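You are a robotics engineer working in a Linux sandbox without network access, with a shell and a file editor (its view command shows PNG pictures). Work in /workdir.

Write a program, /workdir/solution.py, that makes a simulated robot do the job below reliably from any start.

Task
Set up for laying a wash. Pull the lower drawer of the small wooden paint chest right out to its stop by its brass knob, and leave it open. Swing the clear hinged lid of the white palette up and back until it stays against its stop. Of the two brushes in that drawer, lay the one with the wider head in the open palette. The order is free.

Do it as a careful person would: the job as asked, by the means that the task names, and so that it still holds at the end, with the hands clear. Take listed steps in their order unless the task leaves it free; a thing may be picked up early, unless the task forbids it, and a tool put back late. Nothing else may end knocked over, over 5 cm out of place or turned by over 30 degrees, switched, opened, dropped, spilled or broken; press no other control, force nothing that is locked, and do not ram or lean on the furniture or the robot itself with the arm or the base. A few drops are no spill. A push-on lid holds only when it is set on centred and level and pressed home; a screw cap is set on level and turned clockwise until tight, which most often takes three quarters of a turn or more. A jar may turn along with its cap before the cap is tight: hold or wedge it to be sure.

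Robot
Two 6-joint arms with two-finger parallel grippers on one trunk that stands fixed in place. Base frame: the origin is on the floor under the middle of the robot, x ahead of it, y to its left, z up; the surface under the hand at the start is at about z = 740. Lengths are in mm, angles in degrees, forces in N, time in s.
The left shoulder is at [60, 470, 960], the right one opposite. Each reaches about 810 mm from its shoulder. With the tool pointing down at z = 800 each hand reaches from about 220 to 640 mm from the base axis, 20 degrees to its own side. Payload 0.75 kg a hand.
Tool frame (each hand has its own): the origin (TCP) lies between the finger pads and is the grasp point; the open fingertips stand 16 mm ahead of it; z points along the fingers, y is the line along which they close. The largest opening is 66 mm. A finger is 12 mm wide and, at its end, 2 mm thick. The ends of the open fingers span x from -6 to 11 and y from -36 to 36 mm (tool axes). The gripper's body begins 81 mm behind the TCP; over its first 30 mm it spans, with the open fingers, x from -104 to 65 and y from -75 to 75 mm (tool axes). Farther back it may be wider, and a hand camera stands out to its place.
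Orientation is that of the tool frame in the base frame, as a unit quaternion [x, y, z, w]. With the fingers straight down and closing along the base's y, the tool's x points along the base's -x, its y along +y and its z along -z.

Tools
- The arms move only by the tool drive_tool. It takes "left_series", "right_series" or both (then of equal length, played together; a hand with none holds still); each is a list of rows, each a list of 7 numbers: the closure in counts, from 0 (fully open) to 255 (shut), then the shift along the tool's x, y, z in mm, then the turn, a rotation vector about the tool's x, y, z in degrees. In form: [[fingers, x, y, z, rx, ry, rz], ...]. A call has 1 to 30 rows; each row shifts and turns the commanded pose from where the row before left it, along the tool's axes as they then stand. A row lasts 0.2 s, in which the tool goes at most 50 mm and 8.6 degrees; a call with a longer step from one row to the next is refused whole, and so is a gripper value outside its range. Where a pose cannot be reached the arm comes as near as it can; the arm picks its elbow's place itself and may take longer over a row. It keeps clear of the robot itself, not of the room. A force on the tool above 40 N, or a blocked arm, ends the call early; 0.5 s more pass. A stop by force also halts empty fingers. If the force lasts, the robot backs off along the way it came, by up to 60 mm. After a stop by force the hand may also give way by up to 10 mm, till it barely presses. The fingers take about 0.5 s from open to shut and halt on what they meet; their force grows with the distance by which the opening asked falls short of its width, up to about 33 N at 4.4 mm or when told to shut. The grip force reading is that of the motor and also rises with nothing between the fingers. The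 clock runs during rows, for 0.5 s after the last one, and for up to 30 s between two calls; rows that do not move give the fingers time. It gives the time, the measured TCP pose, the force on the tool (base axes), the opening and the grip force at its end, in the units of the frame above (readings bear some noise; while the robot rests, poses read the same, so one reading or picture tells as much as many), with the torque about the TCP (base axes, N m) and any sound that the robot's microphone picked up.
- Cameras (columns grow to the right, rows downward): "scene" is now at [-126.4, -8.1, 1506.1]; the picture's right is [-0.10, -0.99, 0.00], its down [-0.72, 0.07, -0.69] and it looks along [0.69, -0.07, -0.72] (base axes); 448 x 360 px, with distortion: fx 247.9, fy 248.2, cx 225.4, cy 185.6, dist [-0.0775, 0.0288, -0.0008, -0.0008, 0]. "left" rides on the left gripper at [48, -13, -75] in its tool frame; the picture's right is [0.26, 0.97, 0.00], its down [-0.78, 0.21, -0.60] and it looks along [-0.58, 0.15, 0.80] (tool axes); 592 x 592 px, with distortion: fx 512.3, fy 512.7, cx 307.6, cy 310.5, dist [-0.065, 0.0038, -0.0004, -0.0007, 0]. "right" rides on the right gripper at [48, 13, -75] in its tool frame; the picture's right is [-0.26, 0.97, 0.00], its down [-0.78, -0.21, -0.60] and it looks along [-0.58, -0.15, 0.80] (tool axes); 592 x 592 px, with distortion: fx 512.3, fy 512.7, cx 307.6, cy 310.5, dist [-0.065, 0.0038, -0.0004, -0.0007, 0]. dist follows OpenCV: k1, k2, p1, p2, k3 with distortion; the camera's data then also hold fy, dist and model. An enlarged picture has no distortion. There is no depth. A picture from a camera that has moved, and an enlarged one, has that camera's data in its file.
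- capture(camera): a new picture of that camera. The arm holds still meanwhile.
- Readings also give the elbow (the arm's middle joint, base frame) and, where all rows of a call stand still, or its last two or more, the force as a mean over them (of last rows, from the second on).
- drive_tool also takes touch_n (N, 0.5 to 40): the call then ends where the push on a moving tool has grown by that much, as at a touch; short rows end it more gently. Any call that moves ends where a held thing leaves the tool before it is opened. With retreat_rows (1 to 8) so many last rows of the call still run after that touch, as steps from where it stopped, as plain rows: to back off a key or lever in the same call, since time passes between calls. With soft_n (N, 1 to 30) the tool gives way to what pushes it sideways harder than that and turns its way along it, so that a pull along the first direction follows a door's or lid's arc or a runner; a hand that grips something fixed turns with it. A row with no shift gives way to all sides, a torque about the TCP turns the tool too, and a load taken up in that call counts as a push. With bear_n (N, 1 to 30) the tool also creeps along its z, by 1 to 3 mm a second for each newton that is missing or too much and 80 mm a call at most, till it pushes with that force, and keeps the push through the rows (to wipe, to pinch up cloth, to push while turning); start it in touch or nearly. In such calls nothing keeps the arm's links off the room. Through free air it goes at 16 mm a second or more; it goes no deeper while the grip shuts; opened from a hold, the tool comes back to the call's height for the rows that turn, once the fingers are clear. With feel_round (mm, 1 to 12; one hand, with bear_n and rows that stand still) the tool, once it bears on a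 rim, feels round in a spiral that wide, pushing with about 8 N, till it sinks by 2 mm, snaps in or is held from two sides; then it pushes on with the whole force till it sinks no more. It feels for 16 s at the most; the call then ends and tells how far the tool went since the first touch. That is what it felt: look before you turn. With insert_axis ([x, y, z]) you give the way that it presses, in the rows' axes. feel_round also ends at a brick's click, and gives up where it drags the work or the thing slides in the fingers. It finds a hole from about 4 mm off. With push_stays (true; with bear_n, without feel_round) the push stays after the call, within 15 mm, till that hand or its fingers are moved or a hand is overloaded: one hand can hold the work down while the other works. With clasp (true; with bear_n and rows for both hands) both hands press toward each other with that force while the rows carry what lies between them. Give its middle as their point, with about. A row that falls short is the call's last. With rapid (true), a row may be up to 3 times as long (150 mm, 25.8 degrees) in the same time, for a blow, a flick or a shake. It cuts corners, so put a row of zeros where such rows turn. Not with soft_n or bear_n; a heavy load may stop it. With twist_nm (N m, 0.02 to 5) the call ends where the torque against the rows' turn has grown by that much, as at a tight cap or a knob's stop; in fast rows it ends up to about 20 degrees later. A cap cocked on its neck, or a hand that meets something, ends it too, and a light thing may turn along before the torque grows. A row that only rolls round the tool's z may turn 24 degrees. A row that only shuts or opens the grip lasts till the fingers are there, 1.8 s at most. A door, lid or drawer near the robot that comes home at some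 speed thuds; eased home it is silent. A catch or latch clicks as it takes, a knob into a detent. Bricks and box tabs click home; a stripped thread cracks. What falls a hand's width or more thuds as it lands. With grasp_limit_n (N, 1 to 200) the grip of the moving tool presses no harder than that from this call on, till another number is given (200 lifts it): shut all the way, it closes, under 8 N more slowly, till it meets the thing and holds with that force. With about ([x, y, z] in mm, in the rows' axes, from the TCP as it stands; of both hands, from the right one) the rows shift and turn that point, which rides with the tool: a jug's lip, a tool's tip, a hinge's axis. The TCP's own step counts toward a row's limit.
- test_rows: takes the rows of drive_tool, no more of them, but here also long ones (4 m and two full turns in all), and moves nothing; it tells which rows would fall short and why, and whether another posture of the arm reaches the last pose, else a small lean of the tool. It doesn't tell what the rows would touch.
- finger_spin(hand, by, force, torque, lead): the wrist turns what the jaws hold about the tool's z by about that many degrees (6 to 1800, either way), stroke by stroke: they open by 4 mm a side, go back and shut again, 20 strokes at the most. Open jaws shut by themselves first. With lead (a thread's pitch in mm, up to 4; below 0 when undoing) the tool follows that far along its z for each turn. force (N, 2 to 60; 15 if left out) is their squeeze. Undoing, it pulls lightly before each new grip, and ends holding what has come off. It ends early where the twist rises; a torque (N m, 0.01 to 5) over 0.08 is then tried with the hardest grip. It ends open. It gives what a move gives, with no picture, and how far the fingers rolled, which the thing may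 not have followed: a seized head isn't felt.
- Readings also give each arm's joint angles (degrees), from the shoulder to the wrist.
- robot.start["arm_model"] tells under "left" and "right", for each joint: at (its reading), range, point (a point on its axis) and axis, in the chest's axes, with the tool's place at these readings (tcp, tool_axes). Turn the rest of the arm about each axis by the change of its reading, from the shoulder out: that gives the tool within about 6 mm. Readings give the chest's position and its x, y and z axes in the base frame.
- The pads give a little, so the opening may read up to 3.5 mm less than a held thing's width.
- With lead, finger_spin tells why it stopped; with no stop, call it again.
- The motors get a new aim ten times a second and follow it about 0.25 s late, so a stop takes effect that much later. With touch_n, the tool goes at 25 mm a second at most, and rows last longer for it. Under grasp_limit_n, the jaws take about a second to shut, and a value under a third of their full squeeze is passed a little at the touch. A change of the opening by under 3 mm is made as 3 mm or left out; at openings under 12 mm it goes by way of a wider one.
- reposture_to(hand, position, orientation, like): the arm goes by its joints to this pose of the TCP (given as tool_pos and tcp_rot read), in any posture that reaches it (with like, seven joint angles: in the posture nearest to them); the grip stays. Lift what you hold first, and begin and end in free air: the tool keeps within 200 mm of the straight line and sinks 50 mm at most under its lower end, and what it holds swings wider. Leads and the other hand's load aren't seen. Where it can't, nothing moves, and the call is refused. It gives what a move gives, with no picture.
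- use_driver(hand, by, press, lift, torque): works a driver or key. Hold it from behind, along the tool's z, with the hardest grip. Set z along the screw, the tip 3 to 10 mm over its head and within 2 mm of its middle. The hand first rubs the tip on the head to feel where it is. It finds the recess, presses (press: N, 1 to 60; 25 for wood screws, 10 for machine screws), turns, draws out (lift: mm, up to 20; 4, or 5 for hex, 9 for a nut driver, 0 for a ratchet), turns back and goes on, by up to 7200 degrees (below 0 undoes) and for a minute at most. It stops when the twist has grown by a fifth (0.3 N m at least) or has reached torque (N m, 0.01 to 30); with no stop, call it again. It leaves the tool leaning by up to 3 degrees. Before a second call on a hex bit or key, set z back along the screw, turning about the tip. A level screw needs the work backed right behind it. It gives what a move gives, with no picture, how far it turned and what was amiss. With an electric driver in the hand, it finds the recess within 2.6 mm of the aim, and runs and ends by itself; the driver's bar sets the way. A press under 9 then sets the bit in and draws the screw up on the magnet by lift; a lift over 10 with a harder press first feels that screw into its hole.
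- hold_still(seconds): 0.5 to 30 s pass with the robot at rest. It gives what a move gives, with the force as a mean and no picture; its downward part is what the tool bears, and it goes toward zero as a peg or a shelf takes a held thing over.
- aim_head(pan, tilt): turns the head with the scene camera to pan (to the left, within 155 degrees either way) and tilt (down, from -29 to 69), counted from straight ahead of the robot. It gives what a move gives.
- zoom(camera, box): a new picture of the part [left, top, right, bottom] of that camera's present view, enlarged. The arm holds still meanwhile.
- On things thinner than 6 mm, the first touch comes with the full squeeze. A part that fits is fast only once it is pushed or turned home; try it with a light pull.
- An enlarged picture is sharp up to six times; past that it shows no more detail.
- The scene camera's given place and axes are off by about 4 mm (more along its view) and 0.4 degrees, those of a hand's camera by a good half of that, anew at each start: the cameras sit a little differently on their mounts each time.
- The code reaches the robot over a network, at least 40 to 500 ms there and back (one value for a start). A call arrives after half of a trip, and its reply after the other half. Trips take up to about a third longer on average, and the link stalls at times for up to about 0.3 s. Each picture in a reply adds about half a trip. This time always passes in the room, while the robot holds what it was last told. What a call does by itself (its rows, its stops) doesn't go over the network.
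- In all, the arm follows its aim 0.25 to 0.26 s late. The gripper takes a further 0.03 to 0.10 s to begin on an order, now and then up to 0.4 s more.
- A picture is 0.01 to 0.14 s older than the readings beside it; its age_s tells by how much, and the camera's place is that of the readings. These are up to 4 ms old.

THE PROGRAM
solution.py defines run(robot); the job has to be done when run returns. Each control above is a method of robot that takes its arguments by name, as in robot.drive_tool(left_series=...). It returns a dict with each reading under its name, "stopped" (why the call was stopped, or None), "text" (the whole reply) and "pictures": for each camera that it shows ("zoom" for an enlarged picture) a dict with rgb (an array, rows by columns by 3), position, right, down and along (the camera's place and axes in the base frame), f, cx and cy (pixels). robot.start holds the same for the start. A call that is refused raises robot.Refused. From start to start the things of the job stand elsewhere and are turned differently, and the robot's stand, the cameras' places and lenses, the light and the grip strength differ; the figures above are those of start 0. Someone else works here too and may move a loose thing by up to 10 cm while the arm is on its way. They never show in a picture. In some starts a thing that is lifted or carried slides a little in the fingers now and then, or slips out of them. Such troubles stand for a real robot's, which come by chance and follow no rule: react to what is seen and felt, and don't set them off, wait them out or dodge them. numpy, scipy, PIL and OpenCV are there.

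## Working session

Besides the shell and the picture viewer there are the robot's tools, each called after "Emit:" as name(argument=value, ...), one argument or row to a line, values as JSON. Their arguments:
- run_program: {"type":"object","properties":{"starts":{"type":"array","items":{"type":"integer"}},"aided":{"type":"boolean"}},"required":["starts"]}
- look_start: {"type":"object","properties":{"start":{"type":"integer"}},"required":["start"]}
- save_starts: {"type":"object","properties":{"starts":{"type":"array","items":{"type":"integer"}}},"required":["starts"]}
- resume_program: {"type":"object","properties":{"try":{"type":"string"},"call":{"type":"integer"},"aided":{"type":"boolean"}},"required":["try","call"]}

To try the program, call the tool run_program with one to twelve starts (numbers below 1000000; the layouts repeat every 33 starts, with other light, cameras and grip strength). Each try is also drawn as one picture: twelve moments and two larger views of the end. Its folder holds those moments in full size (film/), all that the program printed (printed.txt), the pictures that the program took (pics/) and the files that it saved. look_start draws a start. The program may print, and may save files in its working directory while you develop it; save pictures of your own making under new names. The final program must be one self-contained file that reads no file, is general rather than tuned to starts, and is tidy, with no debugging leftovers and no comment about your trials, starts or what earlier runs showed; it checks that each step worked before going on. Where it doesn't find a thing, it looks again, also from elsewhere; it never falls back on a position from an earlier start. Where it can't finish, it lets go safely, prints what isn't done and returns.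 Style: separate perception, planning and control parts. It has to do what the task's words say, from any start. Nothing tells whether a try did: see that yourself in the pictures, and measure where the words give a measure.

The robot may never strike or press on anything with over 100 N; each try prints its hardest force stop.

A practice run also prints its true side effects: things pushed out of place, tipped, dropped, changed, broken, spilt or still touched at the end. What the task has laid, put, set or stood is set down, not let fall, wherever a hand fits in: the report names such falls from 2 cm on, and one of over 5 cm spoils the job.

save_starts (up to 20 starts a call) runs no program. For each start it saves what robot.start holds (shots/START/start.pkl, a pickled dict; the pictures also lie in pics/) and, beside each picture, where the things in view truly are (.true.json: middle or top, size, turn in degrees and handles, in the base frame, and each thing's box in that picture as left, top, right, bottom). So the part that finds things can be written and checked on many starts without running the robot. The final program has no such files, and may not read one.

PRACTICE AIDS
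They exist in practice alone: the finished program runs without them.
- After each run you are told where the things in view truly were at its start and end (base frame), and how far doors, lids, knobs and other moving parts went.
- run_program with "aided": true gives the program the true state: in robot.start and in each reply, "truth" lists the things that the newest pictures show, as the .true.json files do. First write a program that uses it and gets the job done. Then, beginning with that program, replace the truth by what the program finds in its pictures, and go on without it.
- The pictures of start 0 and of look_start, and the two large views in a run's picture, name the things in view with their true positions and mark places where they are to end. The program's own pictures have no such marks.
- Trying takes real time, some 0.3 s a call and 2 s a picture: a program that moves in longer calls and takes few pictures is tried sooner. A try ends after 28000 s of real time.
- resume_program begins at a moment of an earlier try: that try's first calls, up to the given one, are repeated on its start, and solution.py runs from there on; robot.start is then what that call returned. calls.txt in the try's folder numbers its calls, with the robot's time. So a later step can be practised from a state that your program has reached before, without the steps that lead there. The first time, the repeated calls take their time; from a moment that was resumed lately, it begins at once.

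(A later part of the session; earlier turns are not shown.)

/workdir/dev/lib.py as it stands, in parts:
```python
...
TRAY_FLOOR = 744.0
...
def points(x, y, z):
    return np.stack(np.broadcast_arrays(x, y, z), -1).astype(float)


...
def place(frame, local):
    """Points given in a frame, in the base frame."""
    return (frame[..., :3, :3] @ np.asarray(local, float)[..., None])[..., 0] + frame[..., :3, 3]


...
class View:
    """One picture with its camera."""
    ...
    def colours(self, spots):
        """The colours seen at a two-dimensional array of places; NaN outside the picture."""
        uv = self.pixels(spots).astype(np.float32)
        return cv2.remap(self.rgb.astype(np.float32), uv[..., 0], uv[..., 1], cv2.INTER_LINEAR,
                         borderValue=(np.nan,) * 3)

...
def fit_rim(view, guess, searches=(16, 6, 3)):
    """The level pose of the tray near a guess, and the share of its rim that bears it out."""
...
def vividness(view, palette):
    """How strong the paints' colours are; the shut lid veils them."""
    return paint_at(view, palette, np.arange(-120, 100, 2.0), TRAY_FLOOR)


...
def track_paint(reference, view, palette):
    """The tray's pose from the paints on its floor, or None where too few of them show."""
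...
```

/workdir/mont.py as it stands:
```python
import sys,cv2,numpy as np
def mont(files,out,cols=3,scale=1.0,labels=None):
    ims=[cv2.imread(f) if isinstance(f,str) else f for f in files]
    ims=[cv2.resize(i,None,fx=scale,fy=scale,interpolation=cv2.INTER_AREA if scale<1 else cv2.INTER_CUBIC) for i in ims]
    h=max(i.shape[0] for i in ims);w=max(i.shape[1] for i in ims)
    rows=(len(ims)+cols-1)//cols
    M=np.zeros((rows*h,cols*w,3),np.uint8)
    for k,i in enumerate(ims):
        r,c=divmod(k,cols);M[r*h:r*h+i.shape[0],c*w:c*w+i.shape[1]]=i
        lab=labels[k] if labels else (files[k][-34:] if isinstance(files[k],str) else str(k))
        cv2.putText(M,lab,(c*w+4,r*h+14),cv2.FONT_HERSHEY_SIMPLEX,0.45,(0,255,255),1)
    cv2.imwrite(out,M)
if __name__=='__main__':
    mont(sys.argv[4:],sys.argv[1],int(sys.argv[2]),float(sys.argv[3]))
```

Emit:
run_program(
  starts=[113,114,115,116,117,118,119,120,121,122,123,124],
)

```text
start 113: the program ran to its end; ended at 2522 s after 1044 calls; force stops 0; side effects: wash brush on the floor; wash brush was dropped, not set down; wide wash brush was let fall 76 cm into its place; picture: runs/070_start113/film.png
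truly, at the start (base frame, mm): lower paint drawer middle [735.0, -290.0, 769.0], slid to 0.0 (shut 0.0, open 155.0); palette lid middle [417.0, 100.0, 784.0], turned to -0.0 degrees (shut 0.0, open 109.0); palette middle [414.0, 99.0, 756.0], turned 28.0 degrees
truly, at the end (base frame, mm): lower paint drawer middle [578.0, -305.0, 769.0], slid to 153.6 (shut 0.0, open 155.0); palette lid middle [298.0, 20.0, 853.0], turned to 109.0 degrees (shut 0.0, open 109.0); palette middle [446.0, 123.0, 756.0], turned 35.0 degrees
truly, parts that move: lower paint drawer slides from 0 (shut) to 155 (open) mm: 0 at the start, 0 to 155 on the way, 153.6 at the end; palette lid turns from 0 (shut) to 109 (open) degrees: -0 at the start, -0 to 109 on the way, 109 at the end; upper paint drawer slides from 0 (shut) to 155 (open) mm: 0 at the start, 0 to 0 on the way, 0 at the end; easel frame turns from 0 (shut) to 7 (open) degrees: 0 at the start, 0 to 0 on the way, 0 at the end
Trouble: the brush has slid in the fingers
Trouble: a hand is held up on its way
Trouble: the wide brush is not to be seen
Trouble: the wide brush is not to be seen
Trouble: the wide brush is not to be seen
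Trouble: the wide brush is not to be seen
Trouble: the wide brush is not to be seen
Trouble: the wide brush is not to be seen
Trouble: the wide brush is not to be seen
Trouble: the wide brush is not to be seen
Trouble: the wide brush is not to be seen
Trouble: the wide brush is not to be seen
Trouble: the wide brush is not to be seen
Trouble: the wide brush is not to be seen
Trouble: the wide brush is not to be seen
Trouble: the wide brush is not to be seen
Trouble: the wide brush is not to be seen
Trouble: the wide brush is not to be seen
Trouble: the wide brush is not to be seen
Trouble: the wide brush is not to be seen
Trouble: the wide brush is not to be seen
Not done: the wide brush is not in the palette

start 114: the program ran to its end; ended at 764 s after 265 calls; force stops 0; side effects: none; picture: runs/070_start114/film.png
truly, at the start (base frame, mm): lower paint drawer middle [785.0, -190.0, 769.0], slid to 0.0 (shut 0.0, open 155.0); palette lid middle [414.0, 218.0, 784.0], turned to -0.0 degrees (shut 0.0, open 109.0); palette middle [416.0, 220.0, 756.0], turned -127.0 degrees
truly, at the end (base frame, mm): lower paint drawer middle [628.0, -206.0, 769.0], slid to 154.6 (shut 0.0, open 155.0); palette lid middle [526.0, 363.0, 853.0], turned to 109.0 degrees (shut 0.0, open 109.0); wide wash brush middle [406.0, 232.0, 750.0], turned 144.0 degrees; palette middle [417.0, 219.0, 756.0], turned -127.0 degrees
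truly, parts that move: lower paint drawer slides from 0 (shut) to 155 (open) mm: 0 at the start, 0 to 155 on the way, 154.6 at the end; palette lid turns from 0 (shut) to 109 (open) degrees: -0 at the start, -0 to 109 on the way, 109 at the end; upper paint drawer slides from 0 (shut) to 155 (open) mm: 0 at the start, 0 to 0 on the way, 0 at the end
Done.

start 115: the program ran to its end; ended at 766 s after 270 calls; force stops 0; side effects: none; picture: runs/070_start115/film.png
truly, at the start (base frame, mm): lower paint drawer middle [785.0, -240.0, 769.0], slid to 0.0 (shut 0.0, open 155.0); palette lid middle [403.0, 29.0, 784.0], turned to -0.0 degrees (shut 0.0, open 109.0); palette middle [404.0, 32.0, 756.0], turned -110.0 degrees
truly, at the end (base frame, mm): lower paint drawer middle [628.0, -255.0, 769.0], slid to 154.8 (shut 0.0, open 155.0); palette lid middle [454.0, 210.0, 853.0], turned to 109.0 degrees (shut 0.0, open 109.0); wide wash brush middle [362.0, 50.0, 750.0], turned -53.0 degrees; palette middle [380.0, 45.0, 756.0], turned -114.0 degrees
truly, parts that move: lower paint drawer slides from 0 (shut) to 155 (open) mm: 0 at the start, 0 to 155 on the way, 154.8 at the end; palette lid turns from 0 (shut) to 109 (open) degrees: -0 at the start, -0 to 109 on the way, 109 at the end; upper paint drawer slides from 0 (shut) to 155 (open) mm: 0 at the start, 0 to 0 on the way, 0 at the end; bucket handle turns from -36 (shut) to 100 (open) degrees: -36 at the start, -36 to -36 on the way, -36 at the end
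Done.

start 116: the program ran to its end; ended at 990 s after 342 calls; force stops 1, the hardest at 40 N; side effects: none; picture: runs/070_start116/film.png
truly, at the start (base frame, mm): lower paint drawer middle [785.0, -340.0, 769.0], slid to 0.0 (shut 0.0, open 155.0); palette lid middle [380.0, 41.0, 784.0], turned to -0.0 degrees (shut 0.0, open 109.0); palette middle [380.0, 44.0, 756.0], turned -93.0 degrees
truly, at the end (base frame, mm): lower paint drawer middle [627.0, -354.0, 769.0], slid to 153.8 (shut 0.0, open 155.0); palette lid middle [379.0, 224.0, 853.0], turned to 109.0 degrees (shut 0.0, open 109.0); wide wash brush middle [393.0, 46.0, 751.0], turned 4.0 degrees; palette middle [410.0, 47.0, 756.0], turned -80.0 degrees
truly, parts that move: lower paint drawer slides from 0 (shut) to 155 (open) mm: 0 at the start, 0 to 155 on the way, 153.8 at the end; palette lid turns from 0 (shut) to 109 (open) degrees: -0 at the start, -0 to 109 on the way, 109 at the end; upper paint drawer slides from 0 (shut) to 155 (open) mm: 0 at the start, 0 to 0 on the way, 0 at the end
Trouble: stopped in row 5 (right hand): the force on the tool passed its limit at 40 N (the readings are from after the stop); the commanded pose is now the measured one
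Done.

start 117: the program ran to its end; ended at 963 s after 366 calls; force stops 0; side effects: none; picture: runs/070_start117/film.png
truly, at the start (base frame, mm): lower paint drawer middle [735.0, -290.0, 769.0], slid to 0.0 (shut 0.0, open 155.0); palette lid middle [468.0, 76.0, 784.0], turned to -0.0 degrees (shut 0.0, open 109.0); palette middle [471.0, 76.0, 756.0], turned -173.0 degrees
truly, at the end (base frame, mm): lower paint drawer middle [577.0, -304.0, 769.0], slid to 151.9 (shut 0.0, open 155.0); palette lid middle [650.0, 98.0, 853.0], turned to 109.0 degrees (shut 0.0, open 109.0); wide wash brush middle [469.0, 93.0, 752.0], turned 127.0 degrees; palette middle [471.0, 76.0, 756.0], turned -173.0 degrees
truly, parts that move: lower paint drawer slides from 0 (shut) to 155 (open) mm: 0 at the start, 0 to 155 on the way, 151.9 at the end; palette lid turns from 0 (shut) to 109 (open) degrees: -0 at the start, -0 to 109 on the way, 109 at the end; upper paint drawer slides from 0 (shut) to 155 (open) mm: 0 at the start, 0 to 0 on the way, 0 at the end; easel frame turns from 0 (shut) to 7 (open) degrees: 0 at the start, 0 to 0 on the way, 0 at the end; bucket handle turns from -36 (shut) to 100 (open) degrees: -36 at the start, -36 to -36 on the way, -36 at the end
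Trouble: stopped in row 5 (right hand): the held thing left the tool; the commanded pose is now the measured one
Trouble: stopped in row 17 (right hand): the held thing left the tool; the commanded pose is now the measured one
Trouble: stopped in row 13 (right hand): the held thing left the tool; the commanded pose is now the measured one
Trouble: the brush has slid in the fingers
Done.

start 118: the program ran to its end; ended at 824 s after 327 calls; force stops 0; side effects: none; picture: runs/070_start118/film.png
truly, at the start (base frame, mm): lower paint drawer middle [785.0, -290.0, 769.0], slid to 0.0 (shut 0.0, open 155.0); palette lid middle [461.0, 19.0, 784.0], turned to -0.0 degrees (shut 0.0, open 109.0); palette middle [458.0, 18.0, 756.0], turned 28.0 degrees
truly, at the end (base frame, mm): lower paint drawer middle [628.0, -304.0, 769.0], slid to 154.3 (shut 0.0, open 155.0); palette lid middle [287.0, -64.0, 853.0], turned to 109.0 degrees (shut 0.0, open 109.0); wide wash brush middle [428.0, 1.0, 750.0], turned -62.0 degrees; palette middle [441.0, 30.0, 756.0], turned 31.0 degrees
truly, parts that move: lower paint drawer slides from 0 (shut) to 155 (open) mm: 0 at the start, 0 to 155 on the way, 154.3 at the end; palette lid turns from 0 (shut) to 109 (open) degrees: -0 at the start, -0 to 109 on the way, 109 at the end; upper paint drawer slides from 0 (shut) to 155 (open) mm: 0 at the start, 0 to 0 on the way, 0 at the end; easel frame turns from 0 (shut) to 7 (open) degrees: 0 at the start, 0 to 0 on the way, 0 at the end
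Trouble: stopped in row 6 (right hand): the held thing left the tool; the commanded pose is now the measured one
Done.

start 119: the program ran to its end; ended at 1355 s after 453 calls; force stops 0; side effects: none; picture: runs/070_start119/film.png
truly, at the start (base frame, mm): lower paint drawer middle [834.0, -241.0, 769.0], slid to 0.0 (shut 0.0, open 155.0); palette lid middle [451.0, 180.0, 784.0], turned to -0.0 degrees (shut 0.0, open 109.0); palette middle [448.0, 180.0, 756.0], turned -2.0 degrees
truly, at the end (base frame, mm): lower paint drawer middle [671.0, -258.0, 769.0], slid to 155.0 (shut 0.0, open 155.0); palette lid middle [284.0, 86.0, 853.0], turned to 109.0 degrees (shut 0.0, open 109.0); wide wash brush middle [463.0, 136.0, 751.0], turned 139.0 degrees; palette middle [453.0, 150.0, 756.0], turned 21.0 degrees
truly, parts that move: lower paint drawer slides from 0 (shut) to 155 (open) mm: 0 at the start, 0 to 155 on the way, 155 at the end; palette lid turns from 0 (shut) to 109 (open) degrees: -0 at the start, -0 to 109 on the way, 109 at the end; upper paint drawer slides from 0 (shut) to 155 (open) mm: 0 at the start, 0 to 0 on the way, 0 at the end
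Trouble: a hand is held up on its way
Trouble: stopped in row 8 (right hand): the held thing left the tool; the commanded pose is now the measured one
Done.

start 120: the program ran to its end; ended at 709 s after 277 calls; force stops 0; side effects: none; picture: runs/070_start120/film.png
truly, at the start (base frame, mm): lower paint drawer middle [735.0, -240.0, 769.0], slid to 0.0 (shut 0.0, open 155.0); palette lid middle [374.0, -25.0, 784.0], turned to -0.0 degrees (shut 0.0, open 109.0); palette middle [371.0, -26.0, 756.0], turned 12.0 degrees
truly, at the end (base frame, mm): lower paint drawer middle [580.0, -254.0, 769.0], slid to 153.4 (shut 0.0, open 155.0); palette lid middle [175.0, -32.0, 853.0], turned to 109.0 degrees (shut 0.0, open 109.0); wide wash brush middle [352.0, -43.0, 752.0], turned -104.0 degrees; palette middle [355.0, -32.0, 756.0], turned 0.0 degrees
truly, parts that move: lower paint drawer slides from 0 (shut) to 155 (open) mm: 0 at the start, 0 to 155 on the way, 153.4 at the end; palette lid turns from 0 (shut) to 109 (open) degrees: -0 at the start, -0 to 109 on the way, 109 at the end; upper paint drawer slides from 0 (shut) to 155 (open) mm: 0 at the start, 0 to 0 on the way, 0 at the end; dryer switch slides from 0 (shut) to 12 (open) mm: 0 at the start, 0 to 0 on the way, 0 at the end
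Done.

start 121: the program ran to its end; ended at 840 s after 307 calls; force stops 0; side effects: none; picture: runs/070_start121/film.png
truly, at the start (base frame, mm): lower paint drawer middle [784.0, -191.0, 769.0], slid to 0.0 (shut 0.0, open 155.0); palette lid middle [394.0, 16.0, 784.0], turned to -0.0 degrees (shut 0.0, open 109.0); palette middle [396.0, 18.0, 756.0], turned -141.0 degrees
truly, at the end (base frame, mm): lower paint drawer middle [629.0, -206.0, 769.0], slid to 153.8 (shut 0.0, open 155.0); palette lid middle [467.0, 198.0, 853.0], turned to 109.0 degrees (shut 0.0, open 109.0); wide wash brush middle [360.0, 53.0, 750.0], turned -60.0 degrees; palette middle [378.0, 42.0, 756.0], turned -120.0 degrees
truly, parts that move: lower paint drawer slides from 0 (shut) to 155 (open) mm: 0 at the start, 0 to 155 on the way, 153.8 at the end; palette lid turns from 0 (shut) to 109 (open) degrees: -0 at the start, -0 to 109 on the way, 109 at the end; upper paint drawer slides from 0 (shut) to 155 (open) mm: 0 at the start, 0 to 0 on the way, 0 at the end; bucket handle turns from -36 (shut) to 100 (open) degrees: -36 at the start, -36 to -36 on the way, -36 at the end
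Trouble: stopped in row 4 (right hand): the held thing left the tool; the commanded pose is now the measured one
Done.

start 122: the program ran to its end; ended at 723 s after 280 calls; force stops 0; side effects: none; picture: runs/070_start122/film.png
truly, at the start (base frame, mm): lower paint drawer middle [734.0, -241.0, 769.0], slid to 0.0 (shut 0.0, open 155.0); palette lid middle [417.0, -8.0, 784.0], turned to -0.0 degrees (shut 0.0, open 109.0); palette middle [414.0, -7.0, 756.0], turned -11.0 degrees; test board middle [755.0, -237.0, 890.0], turned -175.0 degrees; upper paint drawer middle [734.0, -241.0, 835.0], slid to 0.0 (shut 0.0, open 155.0)
truly, at the end (base frame, mm): lower paint drawer middle [578.0, -255.0, 769.0], slid to 154.1 (shut 0.0, open 155.0); palette lid middle [267.0, 133.0, 853.0], turned to 109.0 degrees (shut 0.0, open 109.0); wide wash brush middle [410.0, 19.0, 750.0], turned 28.0 degrees; palette middle [419.0, 35.0, 756.0], turned -33.0 degrees
truly, parts that move: lower paint drawer slides from 0 (shut) to 155 (open) mm: 0 at the start, 0 to 155 on the way, 154.1 at the end; palette lid turns from 0 (shut) to 109 (open) degrees: -0 at the start, -0 to 109 on the way, 109 at the end; upper paint drawer slides from 0 (shut) to 155 (open) mm: 0 at the start, 0 to 0 on the way, 0 at the end; easel frame turns from 0 (shut) to 7 (open) degrees: 0 at the start, 0 to 0 on the way, 0 at the end
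Done.

start 123: the program ran to its end; ended at 1265 s after 393 calls; force stops 0; side effects: none; picture: runs/070_start123/film.png
truly, at the start (base frame, mm): lower paint drawer middle [784.0, -241.0, 769.0], slid to 0.0 (shut 0.0, open 155.0); palette lid middle [406.0, 148.0, 784.0], turned to -0.0 degrees (shut 0.0, open 109.0); palette middle [407.0, 151.0, 756.0], turned -106.0 degrees
truly, at the end (base frame, mm): lower paint drawer middle [629.0, -255.0, 769.0], slid to 153.7 (shut 0.0, open 155.0); palette lid middle [417.0, 312.0, 853.0], turned to 109.0 degrees (shut 0.0, open 109.0); wide wash brush middle [420.0, 130.0, 750.0], turned 155.0 degrees; palette middle [437.0, 133.0, 756.0], turned -84.0 degrees
truly, parts that move: lower paint drawer slides from 0 (shut) to 155 (open) mm: 0 at the start, 0 to 155 on the way, 153.7 at the end; palette lid turns from 0 (shut) to 109 (open) degrees: -0 at the start, -0 to 109 on the way, 109 at the end; upper paint drawer slides from 0 (shut) to 155 (open) mm: 0 at the start, 0 to 0 on the way, 0 at the end
Trouble: the brush has slid in the fingers
Done.

start 124: the program ran to its end; ended at 689 s after 255 calls; force stops 0; side effects: none; picture: runs/070_start124/film.png
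truly, at the start (base frame, mm): lower paint drawer middle [784.0, -191.0, 769.0], slid to 0.0 (shut 0.0, open 155.0); palette lid middle [432.0, 18.0, 784.0], turned to -0.0 degrees (shut 0.0, open 109.0); palette middle [429.0, 17.0, 756.0], turned 27.0 degrees
truly, at the end (base frame, mm): lower paint drawer middle [629.0, -205.0, 769.0], slid to 153.5 (shut 0.0, open 155.0); palette lid middle [217.0, 6.0, 853.0], turned to 109.0 degrees (shut 0.0, open 109.0); wide wash brush middle [400.0, 2.0, 751.0], turned -118.0 degrees; palette middle [397.0, 13.0, 756.0], turned 2.0 degrees
truly, parts that move: lower paint drawer slides from 0 (shut) to 155 (open) mm: 0 at the start, 0 to 155 on the way, 153.5 at the end; palette lid turns from 0 (shut) to 109 (open) degrees: -0 at the start, -0 to 109 on the way, 109 at the end; upper paint drawer slides from 0 (shut) to 155 (open) mm: 0 at the start, 0 to 0 on the way, 0 at the end
Done.
```

```bash
cd /workdir; for s in 113 117 123; do echo == $s; grep -v "^confirm\|^share\|^travel\|^brush [0-9.]* $" runs/070_start$s/notes.txt | sed -n '/^pick/,$p' | head -22 | cut -c1-200; done; grep -h -A4 "^meeting" runs/070_*/notes.txt | grep "^meeting\|^grip"
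```

```text
== 113
pick r8 6.5 
floor [-0.92 -1.1 5.9] 
hold right 9.2 
hold right 9.2 
meeting 39.2 7.2 10.6 0.93 900.0 0.00 150.0 
meet r21 l22 
hold right 9.0 
grip [-7.5 -0.70 3.3 61.4 1.8 -8.6] 
TROUBLE the brush has slid in the fingers <move_brush hand_over confirm_grip> #225 
stop 154.0 156.0 
survey <427 97 y25.3> <615 -299 y4.2> 1.2 154.0 #237 
meeting 46.5 14.5 8.8 0.96 980.0 25.0 330.0 
meet r20 l23 
hold right 8.6 
grip [0.07 -0.42 2.0 70.0 0.09 -0.43] 
lay l25 
hold left 8.8 
miss 20.9 1.2 
TROUBLE a hand is held up on its way <move_brush set_down arrive> #262 
stop 155.0 156.0 
survey <444 124 y34.5> <615 -299 y4.2> 1.2 155.0 #271 
swing [l17] 
== 117
pick r9 1.0 
floor [2.4 0.61 2.0] 
hold right 9.8 
TROUBLE stopped in row 17 (right hand): the held thing left the tool; the comm <move_brush pick follow _send> #243 
stop 155.0 155.0 
survey <468 77 y-172.6> <618 -294 y5.0> 1.3 155.0 #253 
brush 756.0 [<547 -254 y-74.0> 26.0] [<600 -277 y-84.0> 17.0] 
sight 0.54 -0.03 
pick r6 0.00 
floor [-1.9 -1.7 0.13] 
hold right 10.8 
TROUBLE stopped in row 13 (right hand): the held thing left the tool; the comm <move_brush pick follow _send> #265 
stop 154.0 155.0 
survey <468 77 y-172.5> <618 -294 y5.0> 1.3 154.0 #275 
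brush 756.0 [<544 -243 y-74.0> 24.0] [<602 -277 y-84.0> 13.0] 
sight 0.67 -0.01 
pick r5 0.50 
floor [-0.53 -0.86 1.6] 
hold right 10.5 
hold right 10.5 
meeting 36.8 4.8 8.6 0.77 900.0 25.0 270.0 
meet r22 l23 
== 123
pick r10 1.0 
floor [-2.8 -0.72 2.9] 
hold right 8.6 
hold right 8.6 
meeting 39.2 7.2 10.6 0.99 900.0 25.0 300.0 
meet r22 l23 
hold right 8.6 
grip [-10.0 -0.07 0.34 60.0 0.44 -2.0] 
TROUBLE the brush has slid in the fingers <move_brush hand_over confirm_grip> #333 
stop 159.0 160.0 
survey <446 131 y-83.7> <686 -257 y4.6> 1.4 159.0 #348 
meeting 49.2 17.2 11.1 0.83 900.0 25.0 270.0 
meet r22 l23 
hold right 8.6 
grip [-2.0 0.00 -0.00 68.0 0.00 -0.00] 
lay l24 
hold left 7.3 
down [-0.26 1.6 2.0] 
stop 159.0 160.0 
survey <446 131 y-83.8> <686 -257 y4.6> 1.6 159.0 #389 
brush 756.0 [<668 -240 y-84.0> 15.0] 
brush 744.0 [<459 115 y156.0> 22.4] 
meeting 39.2 7.2 10.6 0.93 900.0 0.00 150.0 
grip [-7.5 -0.70 3.3 61.4 1.8 -8.6] 
meeting 46.5 14.5 8.8 0.96 980.0 25.0 330.0 
grip [0.07 -0.42 2.0 70.0 0.09 -0.43] 
meeting 39.2 7.2 10.6 0.83 900.0 25.0 270.0 
grip [-4.0 -0.00 0.00 66.0 -0.00 0.00] 
meeting 36.8 4.8 8.6 0.77 900.0 25.0 270.0 
grip [-6.1 0.53 -3.8 63.8 0.87 -6.2] 
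meeting 42.7 10.7 10.0 0.77 900.0 25.0 270.0 
grip [-6.0 0.00 -0.00 64.0 0.00 0.00] 
meeting 40.4 8.4 9.2 0.78 900.0 -25.0 90.0 
grip [2.0 1.2 -5.9 72.0 1.2 -5.9] 
meeting 39.2 7.2 10.6 0.99 900.0 25.0 300.0 
grip [-10.0 -0.07 0.34 60.0 0.44 -2.0] 
meeting 49.2 17.2 11.1 0.83 900.0 25.0 270.0 
grip [-2.0 0.00 -0.00 68.0 0.00 -0.00] 
```

```bash
cd /workdir && grep -v "^confirm\|^share\|^travel\|^brush [0-9.]* $" runs/070_start113/notes.txt | head -60 | cut -c1-200; ls runs/070_start113/pics | grep png | sed -n 75,125p | tr '\n' ' '; sed -n 245,265p runs/070_start113/calls.txt | tr '\n' ';'
```

```text
survey <411 100 y27.3> <618 -298 y4.2> 1.0 -1.0 #17 
cal 0.94 
survey <411 100 y27.3> <618 -297 y4.2> 1.0 -3.0 #56 
cal 0.77 
survey <411 100 y27.3> <618 -297 y4.2> 1.0 -2.0 #94 
pry [l21 r24] 20.0 [80.5 94.7] 
survey <412 99 y27.7> <618 -297 y4.2> 1.1 -3.0 #128 
shove <427 100 y25.3> [l23 r24] 
survey <427 97 y25.3> <618 -297 y4.2> 1.2 -3.0 #156 
knob r27 [3.4 -2.1 1.5] 
pulling 2 23.4 0.00 20.4 
pulling 3 66.3 0.00 20.4 
pulling 4 112.4 0.00 20.4 
pulling 5 152.0 0.00 20.4 
pulling 6 155.3 0.00 20.4 
pulling 7 155.4 3.2 20.3 
stop 156.0 156.0 
survey <427 97 y25.3> <615 -299 y4.2> 1.2 156.0 #195 
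brush 756.0 [<549 -275 y-86.0> 29.4] [<599 -281 y-84.0> 10.0] 
sight 0.37 0.00 
pick r8 6.5 
floor [-0.92 -1.1 5.9] 
hold right 9.2 
hold right 9.2 
meeting 39.2 7.2 10.6 0.93 900.0 0.00 150.0 
meet r21 l22 
hold right 9.0 
grip [-7.5 -0.70 3.3 61.4 1.8 -8.6] 
TROUBLE the brush has slid in the fingers <move_brush hand_over confirm_grip> #225 
stop 154.0 156.0 
survey <427 97 y25.3> <615 -299 y4.2> 1.2 154.0 #237 
meeting 46.5 14.5 8.8 0.96 980.0 25.0 330.0 
meet r20 l23 
hold right 8.6 
grip [0.07 -0.42 2.0 70.0 0.09 -0.43] 
lay l25 
hold left 8.8 
miss 20.9 1.2 
TROUBLE a hand is held up on its way <move_brush set_down arrive> #262 
stop 155.0 156.0 
survey <444 124 y34.5> <615 -299 y4.2> 1.2 155.0 #271 
swing [l17] 
stop 155.0 156.0 
survey <443 124 y34.5> <615 -299 y4.2> 1.5 155.0 #307 
brush 756.0 [<599 -281 y-84.0> 12.0] 
brush 756.0 [<608 -284 y-84.0> 12.0] 
brush 756.0 [<607 -280 y-84.0> 9.0] 
TROUBLE the wide brush is not to be seen <survey find_brush> #334 
stop 155.0 156.0 
survey <444 124 y34.5> <615 -299 y4.2> 1.5 155.0 #347 
brush 756.0 [<599 -281 y-84.0> 11.4] 
brush 756.0 [<608 -284 y-84.0> 12.4] 
brush 756.0 [<607 -280 y-84.0> 8.0] 
TROUBLE the wide brush is not to be seen <survey find_brush> #373 
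stop 154.0 156.0 
survey <444 124 y34.5> <615 -299 y4.2> 1.5 154.0 #386 
brush 756.0 [<599 -281 y-84.0> 11.0] 
brush 756.0 [<608 -284 y-84.0> 11.0] 
brush 756.0 [<607 -280 y-84.0> 9.0] 
TROUBLE the wide brush is not to be seen <survey find_brush> #412 
1077_zoom.png 1078_zoom.png 1081_right.png 1085_right.png 1088_left.png 108_right.png 1092_left.png 1093_zoom.png 1094_zoom.png 1095_zoom.png 1096_zoom.png 1097_zoom.png 1098_zoom.png 1099_zoom.png 1100_zoom.png 1101_zoom.png 1102_zoom.png 113_zoom.png 114_zoom.png 115_zoom.png 116_zoom.png 117_scene.png 118_zoom.png 119_zoom.png 120_zoom.png 127_zoom.png 133_zoom.png 142_zoom.png 153_zoom.png 154_zoom.png 155_zoom.png 156_scene.png 157_zoom.png 158_zoom.png 159_zoom.png 165_zoom.png 170_zoom.png 184_zoom.png 185_zoom.png 186_zoom.png 187_scene.png 188_zoom.png 189_zoom.png 190_zoom.png 197_right.png 198_zoom.png 207_zoom.png 209_zoom.png 212_zoom.png 214_zoom.png 216_zoom.png 245 672.5 s drive_tool;246 677.1 s drive_tool;247 677.2 s zoom;248 680.8 s drive_tool;249 684.8 s drive_tool;250 687.0 s drive_tool;251 689.2 s drive_tool;252 691.4 s drive_tool;253 692.8 s drive_tool;254 694.2 s drive_tool;255 698.8 s drive_tool;256 703.0 s drive_tool;257 707.3 s drive_tool;258 711.9 s drive_tool;259 715.6 s drive_tool;260 720.0 s drive_tool;261 720.1 s zoom;262 724.4 s drive_tool;263 726.6 s drive_tool;264 728.8 s drive_tool;265 733.2 s drive_tool;
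```

```bash
cd /workdir; P=runs/070_start113/pics; python3 mont.py v/m.png 3 1 $P/115_zoom.png $P/155_zoom.png $P/186_zoom.png; for f in runs/0{48,50,53,62,64,70}_*/notes.txt; do echo -n "${f:5:13} "; grep "^survey\|^swing" $f | head -14 | sed 's/^survey <[^>]*> <[^>]*> \([0-9.]*\).*/\1/; s/^swing.*/SW/' | tr '\n' ' '; echo; done
```

```text
048_start17/n 1.0 1.0 1.00 1.00 1.0 0.99 1.00 SW 1.2 1.2 1.4 
048_start18/n 1.00 1.00 1.00 0.99 SW 1.3 1.3 1.4 1.4 1.3 1.3 1.3 1.3 1.3 
048_start19/n 1.00 1.00 1.00 1.0 1.0 SW 1.4 1.3 1.4 
048_start20/n 1.00 1.0 1.0 1.0 1.0 1.1 1.1 SW 1.3 1.3 1.4 
048_start21/n 1.00 1.00 1.00 0.91 0.91 0.96 0.98 0.98 1.0 SW 1.0 1.0 1.0 1.0 
048_start23/n 1.00 1.0 1.0 0.98 0.98 1.0 SW 1.3 1.3 1.4 
048_start24/n 1.00 1.0 1.0 1.0 0.99 1.0 SW 1.4 1.4 1.6 
048_start25/n 1.0 1.0 1.0 1.00 1.00 SW 1.3 1.3 1.3 1.4 
048_start26/n 1.00 1.0 1.0 1.0 1.0 1.0 0.97 SW 1.3 1.4 1.4 
048_start27/n 1.0 1.00 1.00 1.1 SW 1.4 1.4 1.6 
050_start0/no 1.0 1.00 1.00 0.99 0.99 0.99 SW 1.4 1.4 
050_start21/n 1.00 1.00 1.00 1.00 1.00 1.00 SW 1.4 1.4 1.4 
050_start22/n 1.00 1.00 1.0 1.0 0.92 SW 1.3 1.3 1.4 
050_start23/n 1.00 1.00 1.00 0.99 0.99 0.98 0.99 SW 1.3 1.3 1.5 
050_start26/n 1.00 1.00 1.00 0.99 0.96 1.00 SW 1.3 1.3 1.5 
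050_start28/n 1.0 1.00 1.00 0.98 0.97 SW 0.97 0.96 1.0 SW 1.3 1.3 1.3 1.4 
050_start29/n 1.00 1.00 1.0 1.0 SW 1.4 1.4 1.5 
050_start31/n 1.0 1.0 1.0 1.0 1.0 SW 1.3 1.3 1.4 
050_start32/n 1.0 1.00 1.0 0.97 0.98 0.98 0.98 0.98 SW 1.3 1.3 1.4 
050_start9/no 1.0 1.0 1.0 1.0 1.00 SW 1.3 1.3 1.4 
053_start33/n 1.00 1.00 1.00 0.98 0.99 0.99 0.99 0.99 SW 1.4 1.5 
053_start41/n 1.00 1.00 1.0 0.98 0.98 0.98 0.97 SW 0.98 0.98 SW 0.98 0.89 0.89 
053_start42/n 1.00 1.0 1.0 1.0 1.0 SW 1.3 1.3 1.3 1.3 1.4 
053_start43/n 1.00 1.00 1.00 1.0 0.98 SW 1.4 1.4 1.4 1.4 1.4 1.4 1.4 1.4 
053_start47/n 1.00 1.00 1.00 1.0 1.0 SW 1.1 1.1 1.1 1.1 SW 1.6 1.6 1.7 
053_start48/n 1.00 1.0 1.0 1.1 SW 1.4 1.4 1.5 
053_start51/n 1.00 1.00 1.0 1.0 SW 1.00 1.0 SW 1.0 0.98 SW 1.4 1.4 1.4 
053_start63/n 1.00 1.0 1.00 1.1 1.1 1.0 SW 1.0 1.1 1.1 1.0 SW 1.0 1.1 
053_start67/n 1.0 1.0 1.0 0.96 0.96 0.96 SW 1.3 1.4 1.4 1.4 1.4 1.4 1.4 
053_start82/n 1.00 1.00 1.00 0.96 1.0 SW 1.4 1.4 1.5 1.5 1.5 1.5 1.5 1.5 
062_start36/n 1.0 1.0 1.0 1.0 1.1 SW 1.4 1.4 1.5 
062_start37/n 1.00 1.0 1.0 0.98 1.0 SW 1.4 1.4 1.4 1.5 
062_start44/n 1.00 1.0 1.0 1.0 0.99 SW 1.2 1.2 1.2 1.4 
062_start47/n 1.00 1.00 1.00 1.0 1.1 1.2 SW 1.5 1.5 1.7 
062_start50/n 1.0 1.0 1.0 0.99 0.94 0.95 SW 1.4 1.4 1.4 1.5 
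062_start53/n 1.0 1.0 1.0 1.0 1.1 1.0 SW 1.3 1.3 1.4 
062_start63/n 1.00 1.0 1.00 1.1 1.1 1.1 1.1 1.1 1.1 1.1 1.1 1.1 1.1 1.1 
062_start67/n 1.00 1.0 1.0 0.95 0.96 SW 1.3 1.3 1.4 
064_start100/ 1.00 1.00 1.00 0.97 0.96 SW 1.3 1.3 1.3 1.4 
064_start101/ 1.00 1.0 1.00 1.0 0.94 SW 1.4 1.4 1.5 
064_start102/ 1.00 1.00 1.00 1.0 1.1 SW 1.4 1.4 1.6 
064_start103/ 1.0 1.0 1.0 0.99 1.0 SW 1.4 1.4 1.5 
064_start104/ 1.00 1.00 1.00 1.0 1.0 SW 1.4 1.4 1.5 
064_start106/ 1.00 1.00 1.00 1.1 1.1 1.1 1.1 SW 1.4 1.4 1.4 1.4 1.4 1.4 
064_start108/ 1.0 1.0 1.0 1.0 1.0 SW 1.3 1.3 1.4 
064_start109/ 1.00 1.0 1.0 1.0 1.0 SW 1.4 1.4 1.4 
064_start110/ 1.00 1.00 1.0 0.97 0.98 SW 1.3 1.3 1.4 
064_start111/ 1.0 1.0 1.0 1.1 SW 1.3 1.3 1.4 
064_start112/ 1.0 1.0 1.0 0.91 0.95 SW 1.2 1.2 1.3 1.3 
064_start63/n 1.00 1.0 1.00 1.1 1.1 1.1 1.1 1.1 1.1 1.1 1.1 1.1 1.1 1.1 
070_start113/ 1.0 1.0 1.0 1.1 1.2 1.2 1.2 1.2 SW 1.5 1.5 1.5 1.5 1.5 
070_start114/ 1.00 1.00 1.00 1.1 SW 1.4 1.4 1.5 
070_start115/ 1.0 1.0 1.0 0.99 1.0 SW 1.5 1.5 1.5 
070_start116/ 1.00 1.00 1.0 0.99 0.98 1.0 1.0 SW 1.4 1.4 1.5 
070_start117/ 1.0 1.00 1.0 0.98 SW 1.3 1.3 1.3 1.3 1.3 1.3 1.4 
070_start118/ 1.0 1.00 1.00 1.0 1.0 0.99 SW 1.3 1.3 1.3 1.4 
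070_start119/ 1.00 1.00 1.0 0.99 0.92 0.93 1.1 1.1 SW 1.3 1.3 1.3 1.4 1.4 
070_start120/ 1.00 1.0 1.0 1.00 0.99 1.00 SW 1.3 1.3 1.4 
070_start121/ 1.0 1.0 1.00 1.0 0.91 SW 1.3 1.3 1.3 1.4 
070_start122/ 1.0 1.00 1.00 0.99 0.95 0.82 SW 1.3 1.3 1.3 
070_start123/ 1.0 1.00 1.0 1.1 1.0 1.0 1.0 SW 1.4 1.4 1.4 1.6 
070_start124/ 1.00 1.00 1.00 0.99 0.99 SW 1.3 1.3 1.3 
```

View /workdir/v/m.png

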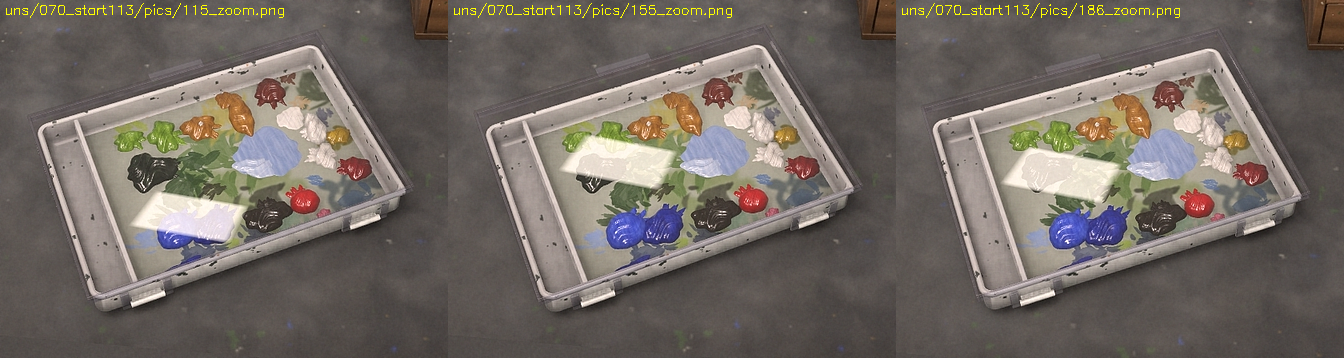

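```bash
cd /workdir && cat > dev/t_viv.py <<'EOF'
import sys,json,glob,os
from dbg import *
from PIL import Image
def load(p):
    d=json.load(open(p+'.json'));d['rgb']=np.array(Image.open(p+'.png').convert('RGB'));return d
def viv(view,palette):
    spots=points(np.arange(-80,81,1.0),np.arange(-125,100,1.0)[:,None],TRAY_FLOOR+2)
    rgb=np.log(cv2.GaussianBlur(np.nan_to_num(view.colours(place(palette,spots))),(0,0),3)+15)
    return rgb.std(-1)
for run in sorted(sum([glob.glob('/workdir/runs/'+a+'*') for a in sys.argv[1:]],[])):
    zs=sorted(int(os.path.basename(f).split('_')[0]) for f in glob.glob(run+'/pics/*_zoom.json'))
    cam={z:json.load(open(run+'/pics/%03d_zoom.json'%z)) for z in zs}
    same=lambda a,b: b in cam and abs(cam[a]['f']-cam[b]['f'])<8 and abs(cam[a]['cx']-cam[b]['cx'])<8 and abs(cam[a]['cy']-cam[b]['cy'])<8
    last=[z for z in zs if same(z,z-1) and z-2 in cam and not same(z,z+1)][:14]
    pk=sorted(glob.glob(run+'/job*.pkl'),key=lambda f:int(f.split('job')[1][:-4]))
    ds=[pickle.load(open(f,'rb'))[0] for f in pk[:16]];out=[];ref=None
    for k,z in enumerate(last):
        v=View(load(run+'/pics/%03d_zoom'%z));g=track_paint(ds[0]['paints'],v,ds[min(k,len(ds)-1)]['palette'])
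        if g is None: out.append('?');continue
        p,_=fit_rim(v,g,(6,3));c=viv(v,p)
        if ref is None: ref=c
        m=ref>np.percentile(ref,60)
        if k>2: out.append('%.0f/%.0f'%(100*vividness(v,p)/ds[0]['veiled'],100*np.median(c[m]/ref[m])))
    print(run[-12:],*out,flush=True)
EOF
cd dev && (python3 t_viv.py 070 062 > /tmp/a.txt & python3 t_viv.py 064 053 > /tmp/b.txt; wait); cat /tmp/a.txt /tmp/b.txt
```

```text
/062_start36 109/100 137/121 137/122 146/120
/062_start37 102/100 139/131 140/131 139/131 155/136
/062_start44 100/100 99/100 124/121 124/121 124/121 136/122
/062_start47 101/100 113/99 118/99 154/127 154/127 169/128
/062_start50 94/100 95/98 139/133 139/132 139/132 146/132
/062_start53 105/96 125/117 125/117 137/120
/062_start63 108/100 109/100 109/100 109/100 109/100 109/100 108/100 108/99 108/99 108/99 107/99
/062_start67 95/99 96/99 131/128 131/128 144/127
070_start113 114/99 118/99 118/99 118/100 116/100 153/122 153/122 153/122 153/122 152/122 152/122
070_start114 138/126 138/126 148/126
070_start115 98/99 105/99 146/130 146/130 154/130
070_start116 99/102 98/103 104/103 102/100 141/131 141/131 150/131
070_start117 98/100 130/125 130/125 130/126 130/126 130/125 130/125 142/129
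070_start118 100/100 99/100 127/127 127/127 127/127 136/127
070_start119 99/99 92/99 93/99 106/99 107/98 129/118 129/118 129/118 143/120 143/120
070_start120 100/100 99/100 100/99 134/128 134/128 139/128
070_start121 91/99 132/126 133/126 133/126 139/125
070_start122 95/99 82/99 126/122 126/122 134/122
070_start123 106/101 101/99 103/101 141/131 141/131 141/131 157/131
070_start124 99/99 125/120 126/120 135/121
/053_start33 99/99 99/99 136/126 147/127
/053_start41 98/98 98/98 98/98 97/98 98/99 98/99 98/98 89/96 89/97 127/118 127/118
/053_start42 101/100 100/99 130/123 130/123 130/123 130/123 141/123
/053_start43 100/100 98/100 136/130 136/130 143/131 143/131 143/131 143/131 143/131 143/131 143/131
/053_start47 102/100 102/100 107/100 113/100 109/99 112/98 158/126 158/126 166/126
/053_start48 137/122 137/122 150/122
/053_start51 100/100 100/100 100/100 100/100 98/100 136/130 136/130 141/128 141/128 141/128 141/128
/053_start63 108/100 104/100 104/100 108/100 109/100 104/100 104/100 109/100 109/100 104/100 105/100
/053_start67 96/99 96/99 96/99 131/129 136/127 136/127 136/127 136/127 136/127 136/127 136/127
/053_start82 96/99 105/100 144/129 144/129 153/129 153/129 153/129 153/129 153/129 153/129 153/129
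064_start100 97/99 96/98 134/129 134/129 134/129 144/128
064_start101 100/100 94/100 138/131 138/131 150/131
064_start102 108/100 144/126 144/126 159/127
064_start103 99/100 103/100 142/132 143/132 148/131
064_start104 136/128 136/128 149/129
064_start106 109/100 105/98 107/99 107/99 143/119 144/119 144/119 144/119 144/119 144/119 144/119
064_start108 101/100 100/99 132/124 132/125 145/126
064_start109 101/100 101/100 135/131 135/131 142/131
064_start110 98/100 131/127 131/126 144/126
064_start111 129/114 129/114 143/115
064_start112 91/99 95/97 124/117 124/117 134/117 134/117
/064_start63 108/100 108/100 109/100 109/100 109/100 109/100 109/100 108/100 108/99 107/99 104/98
```

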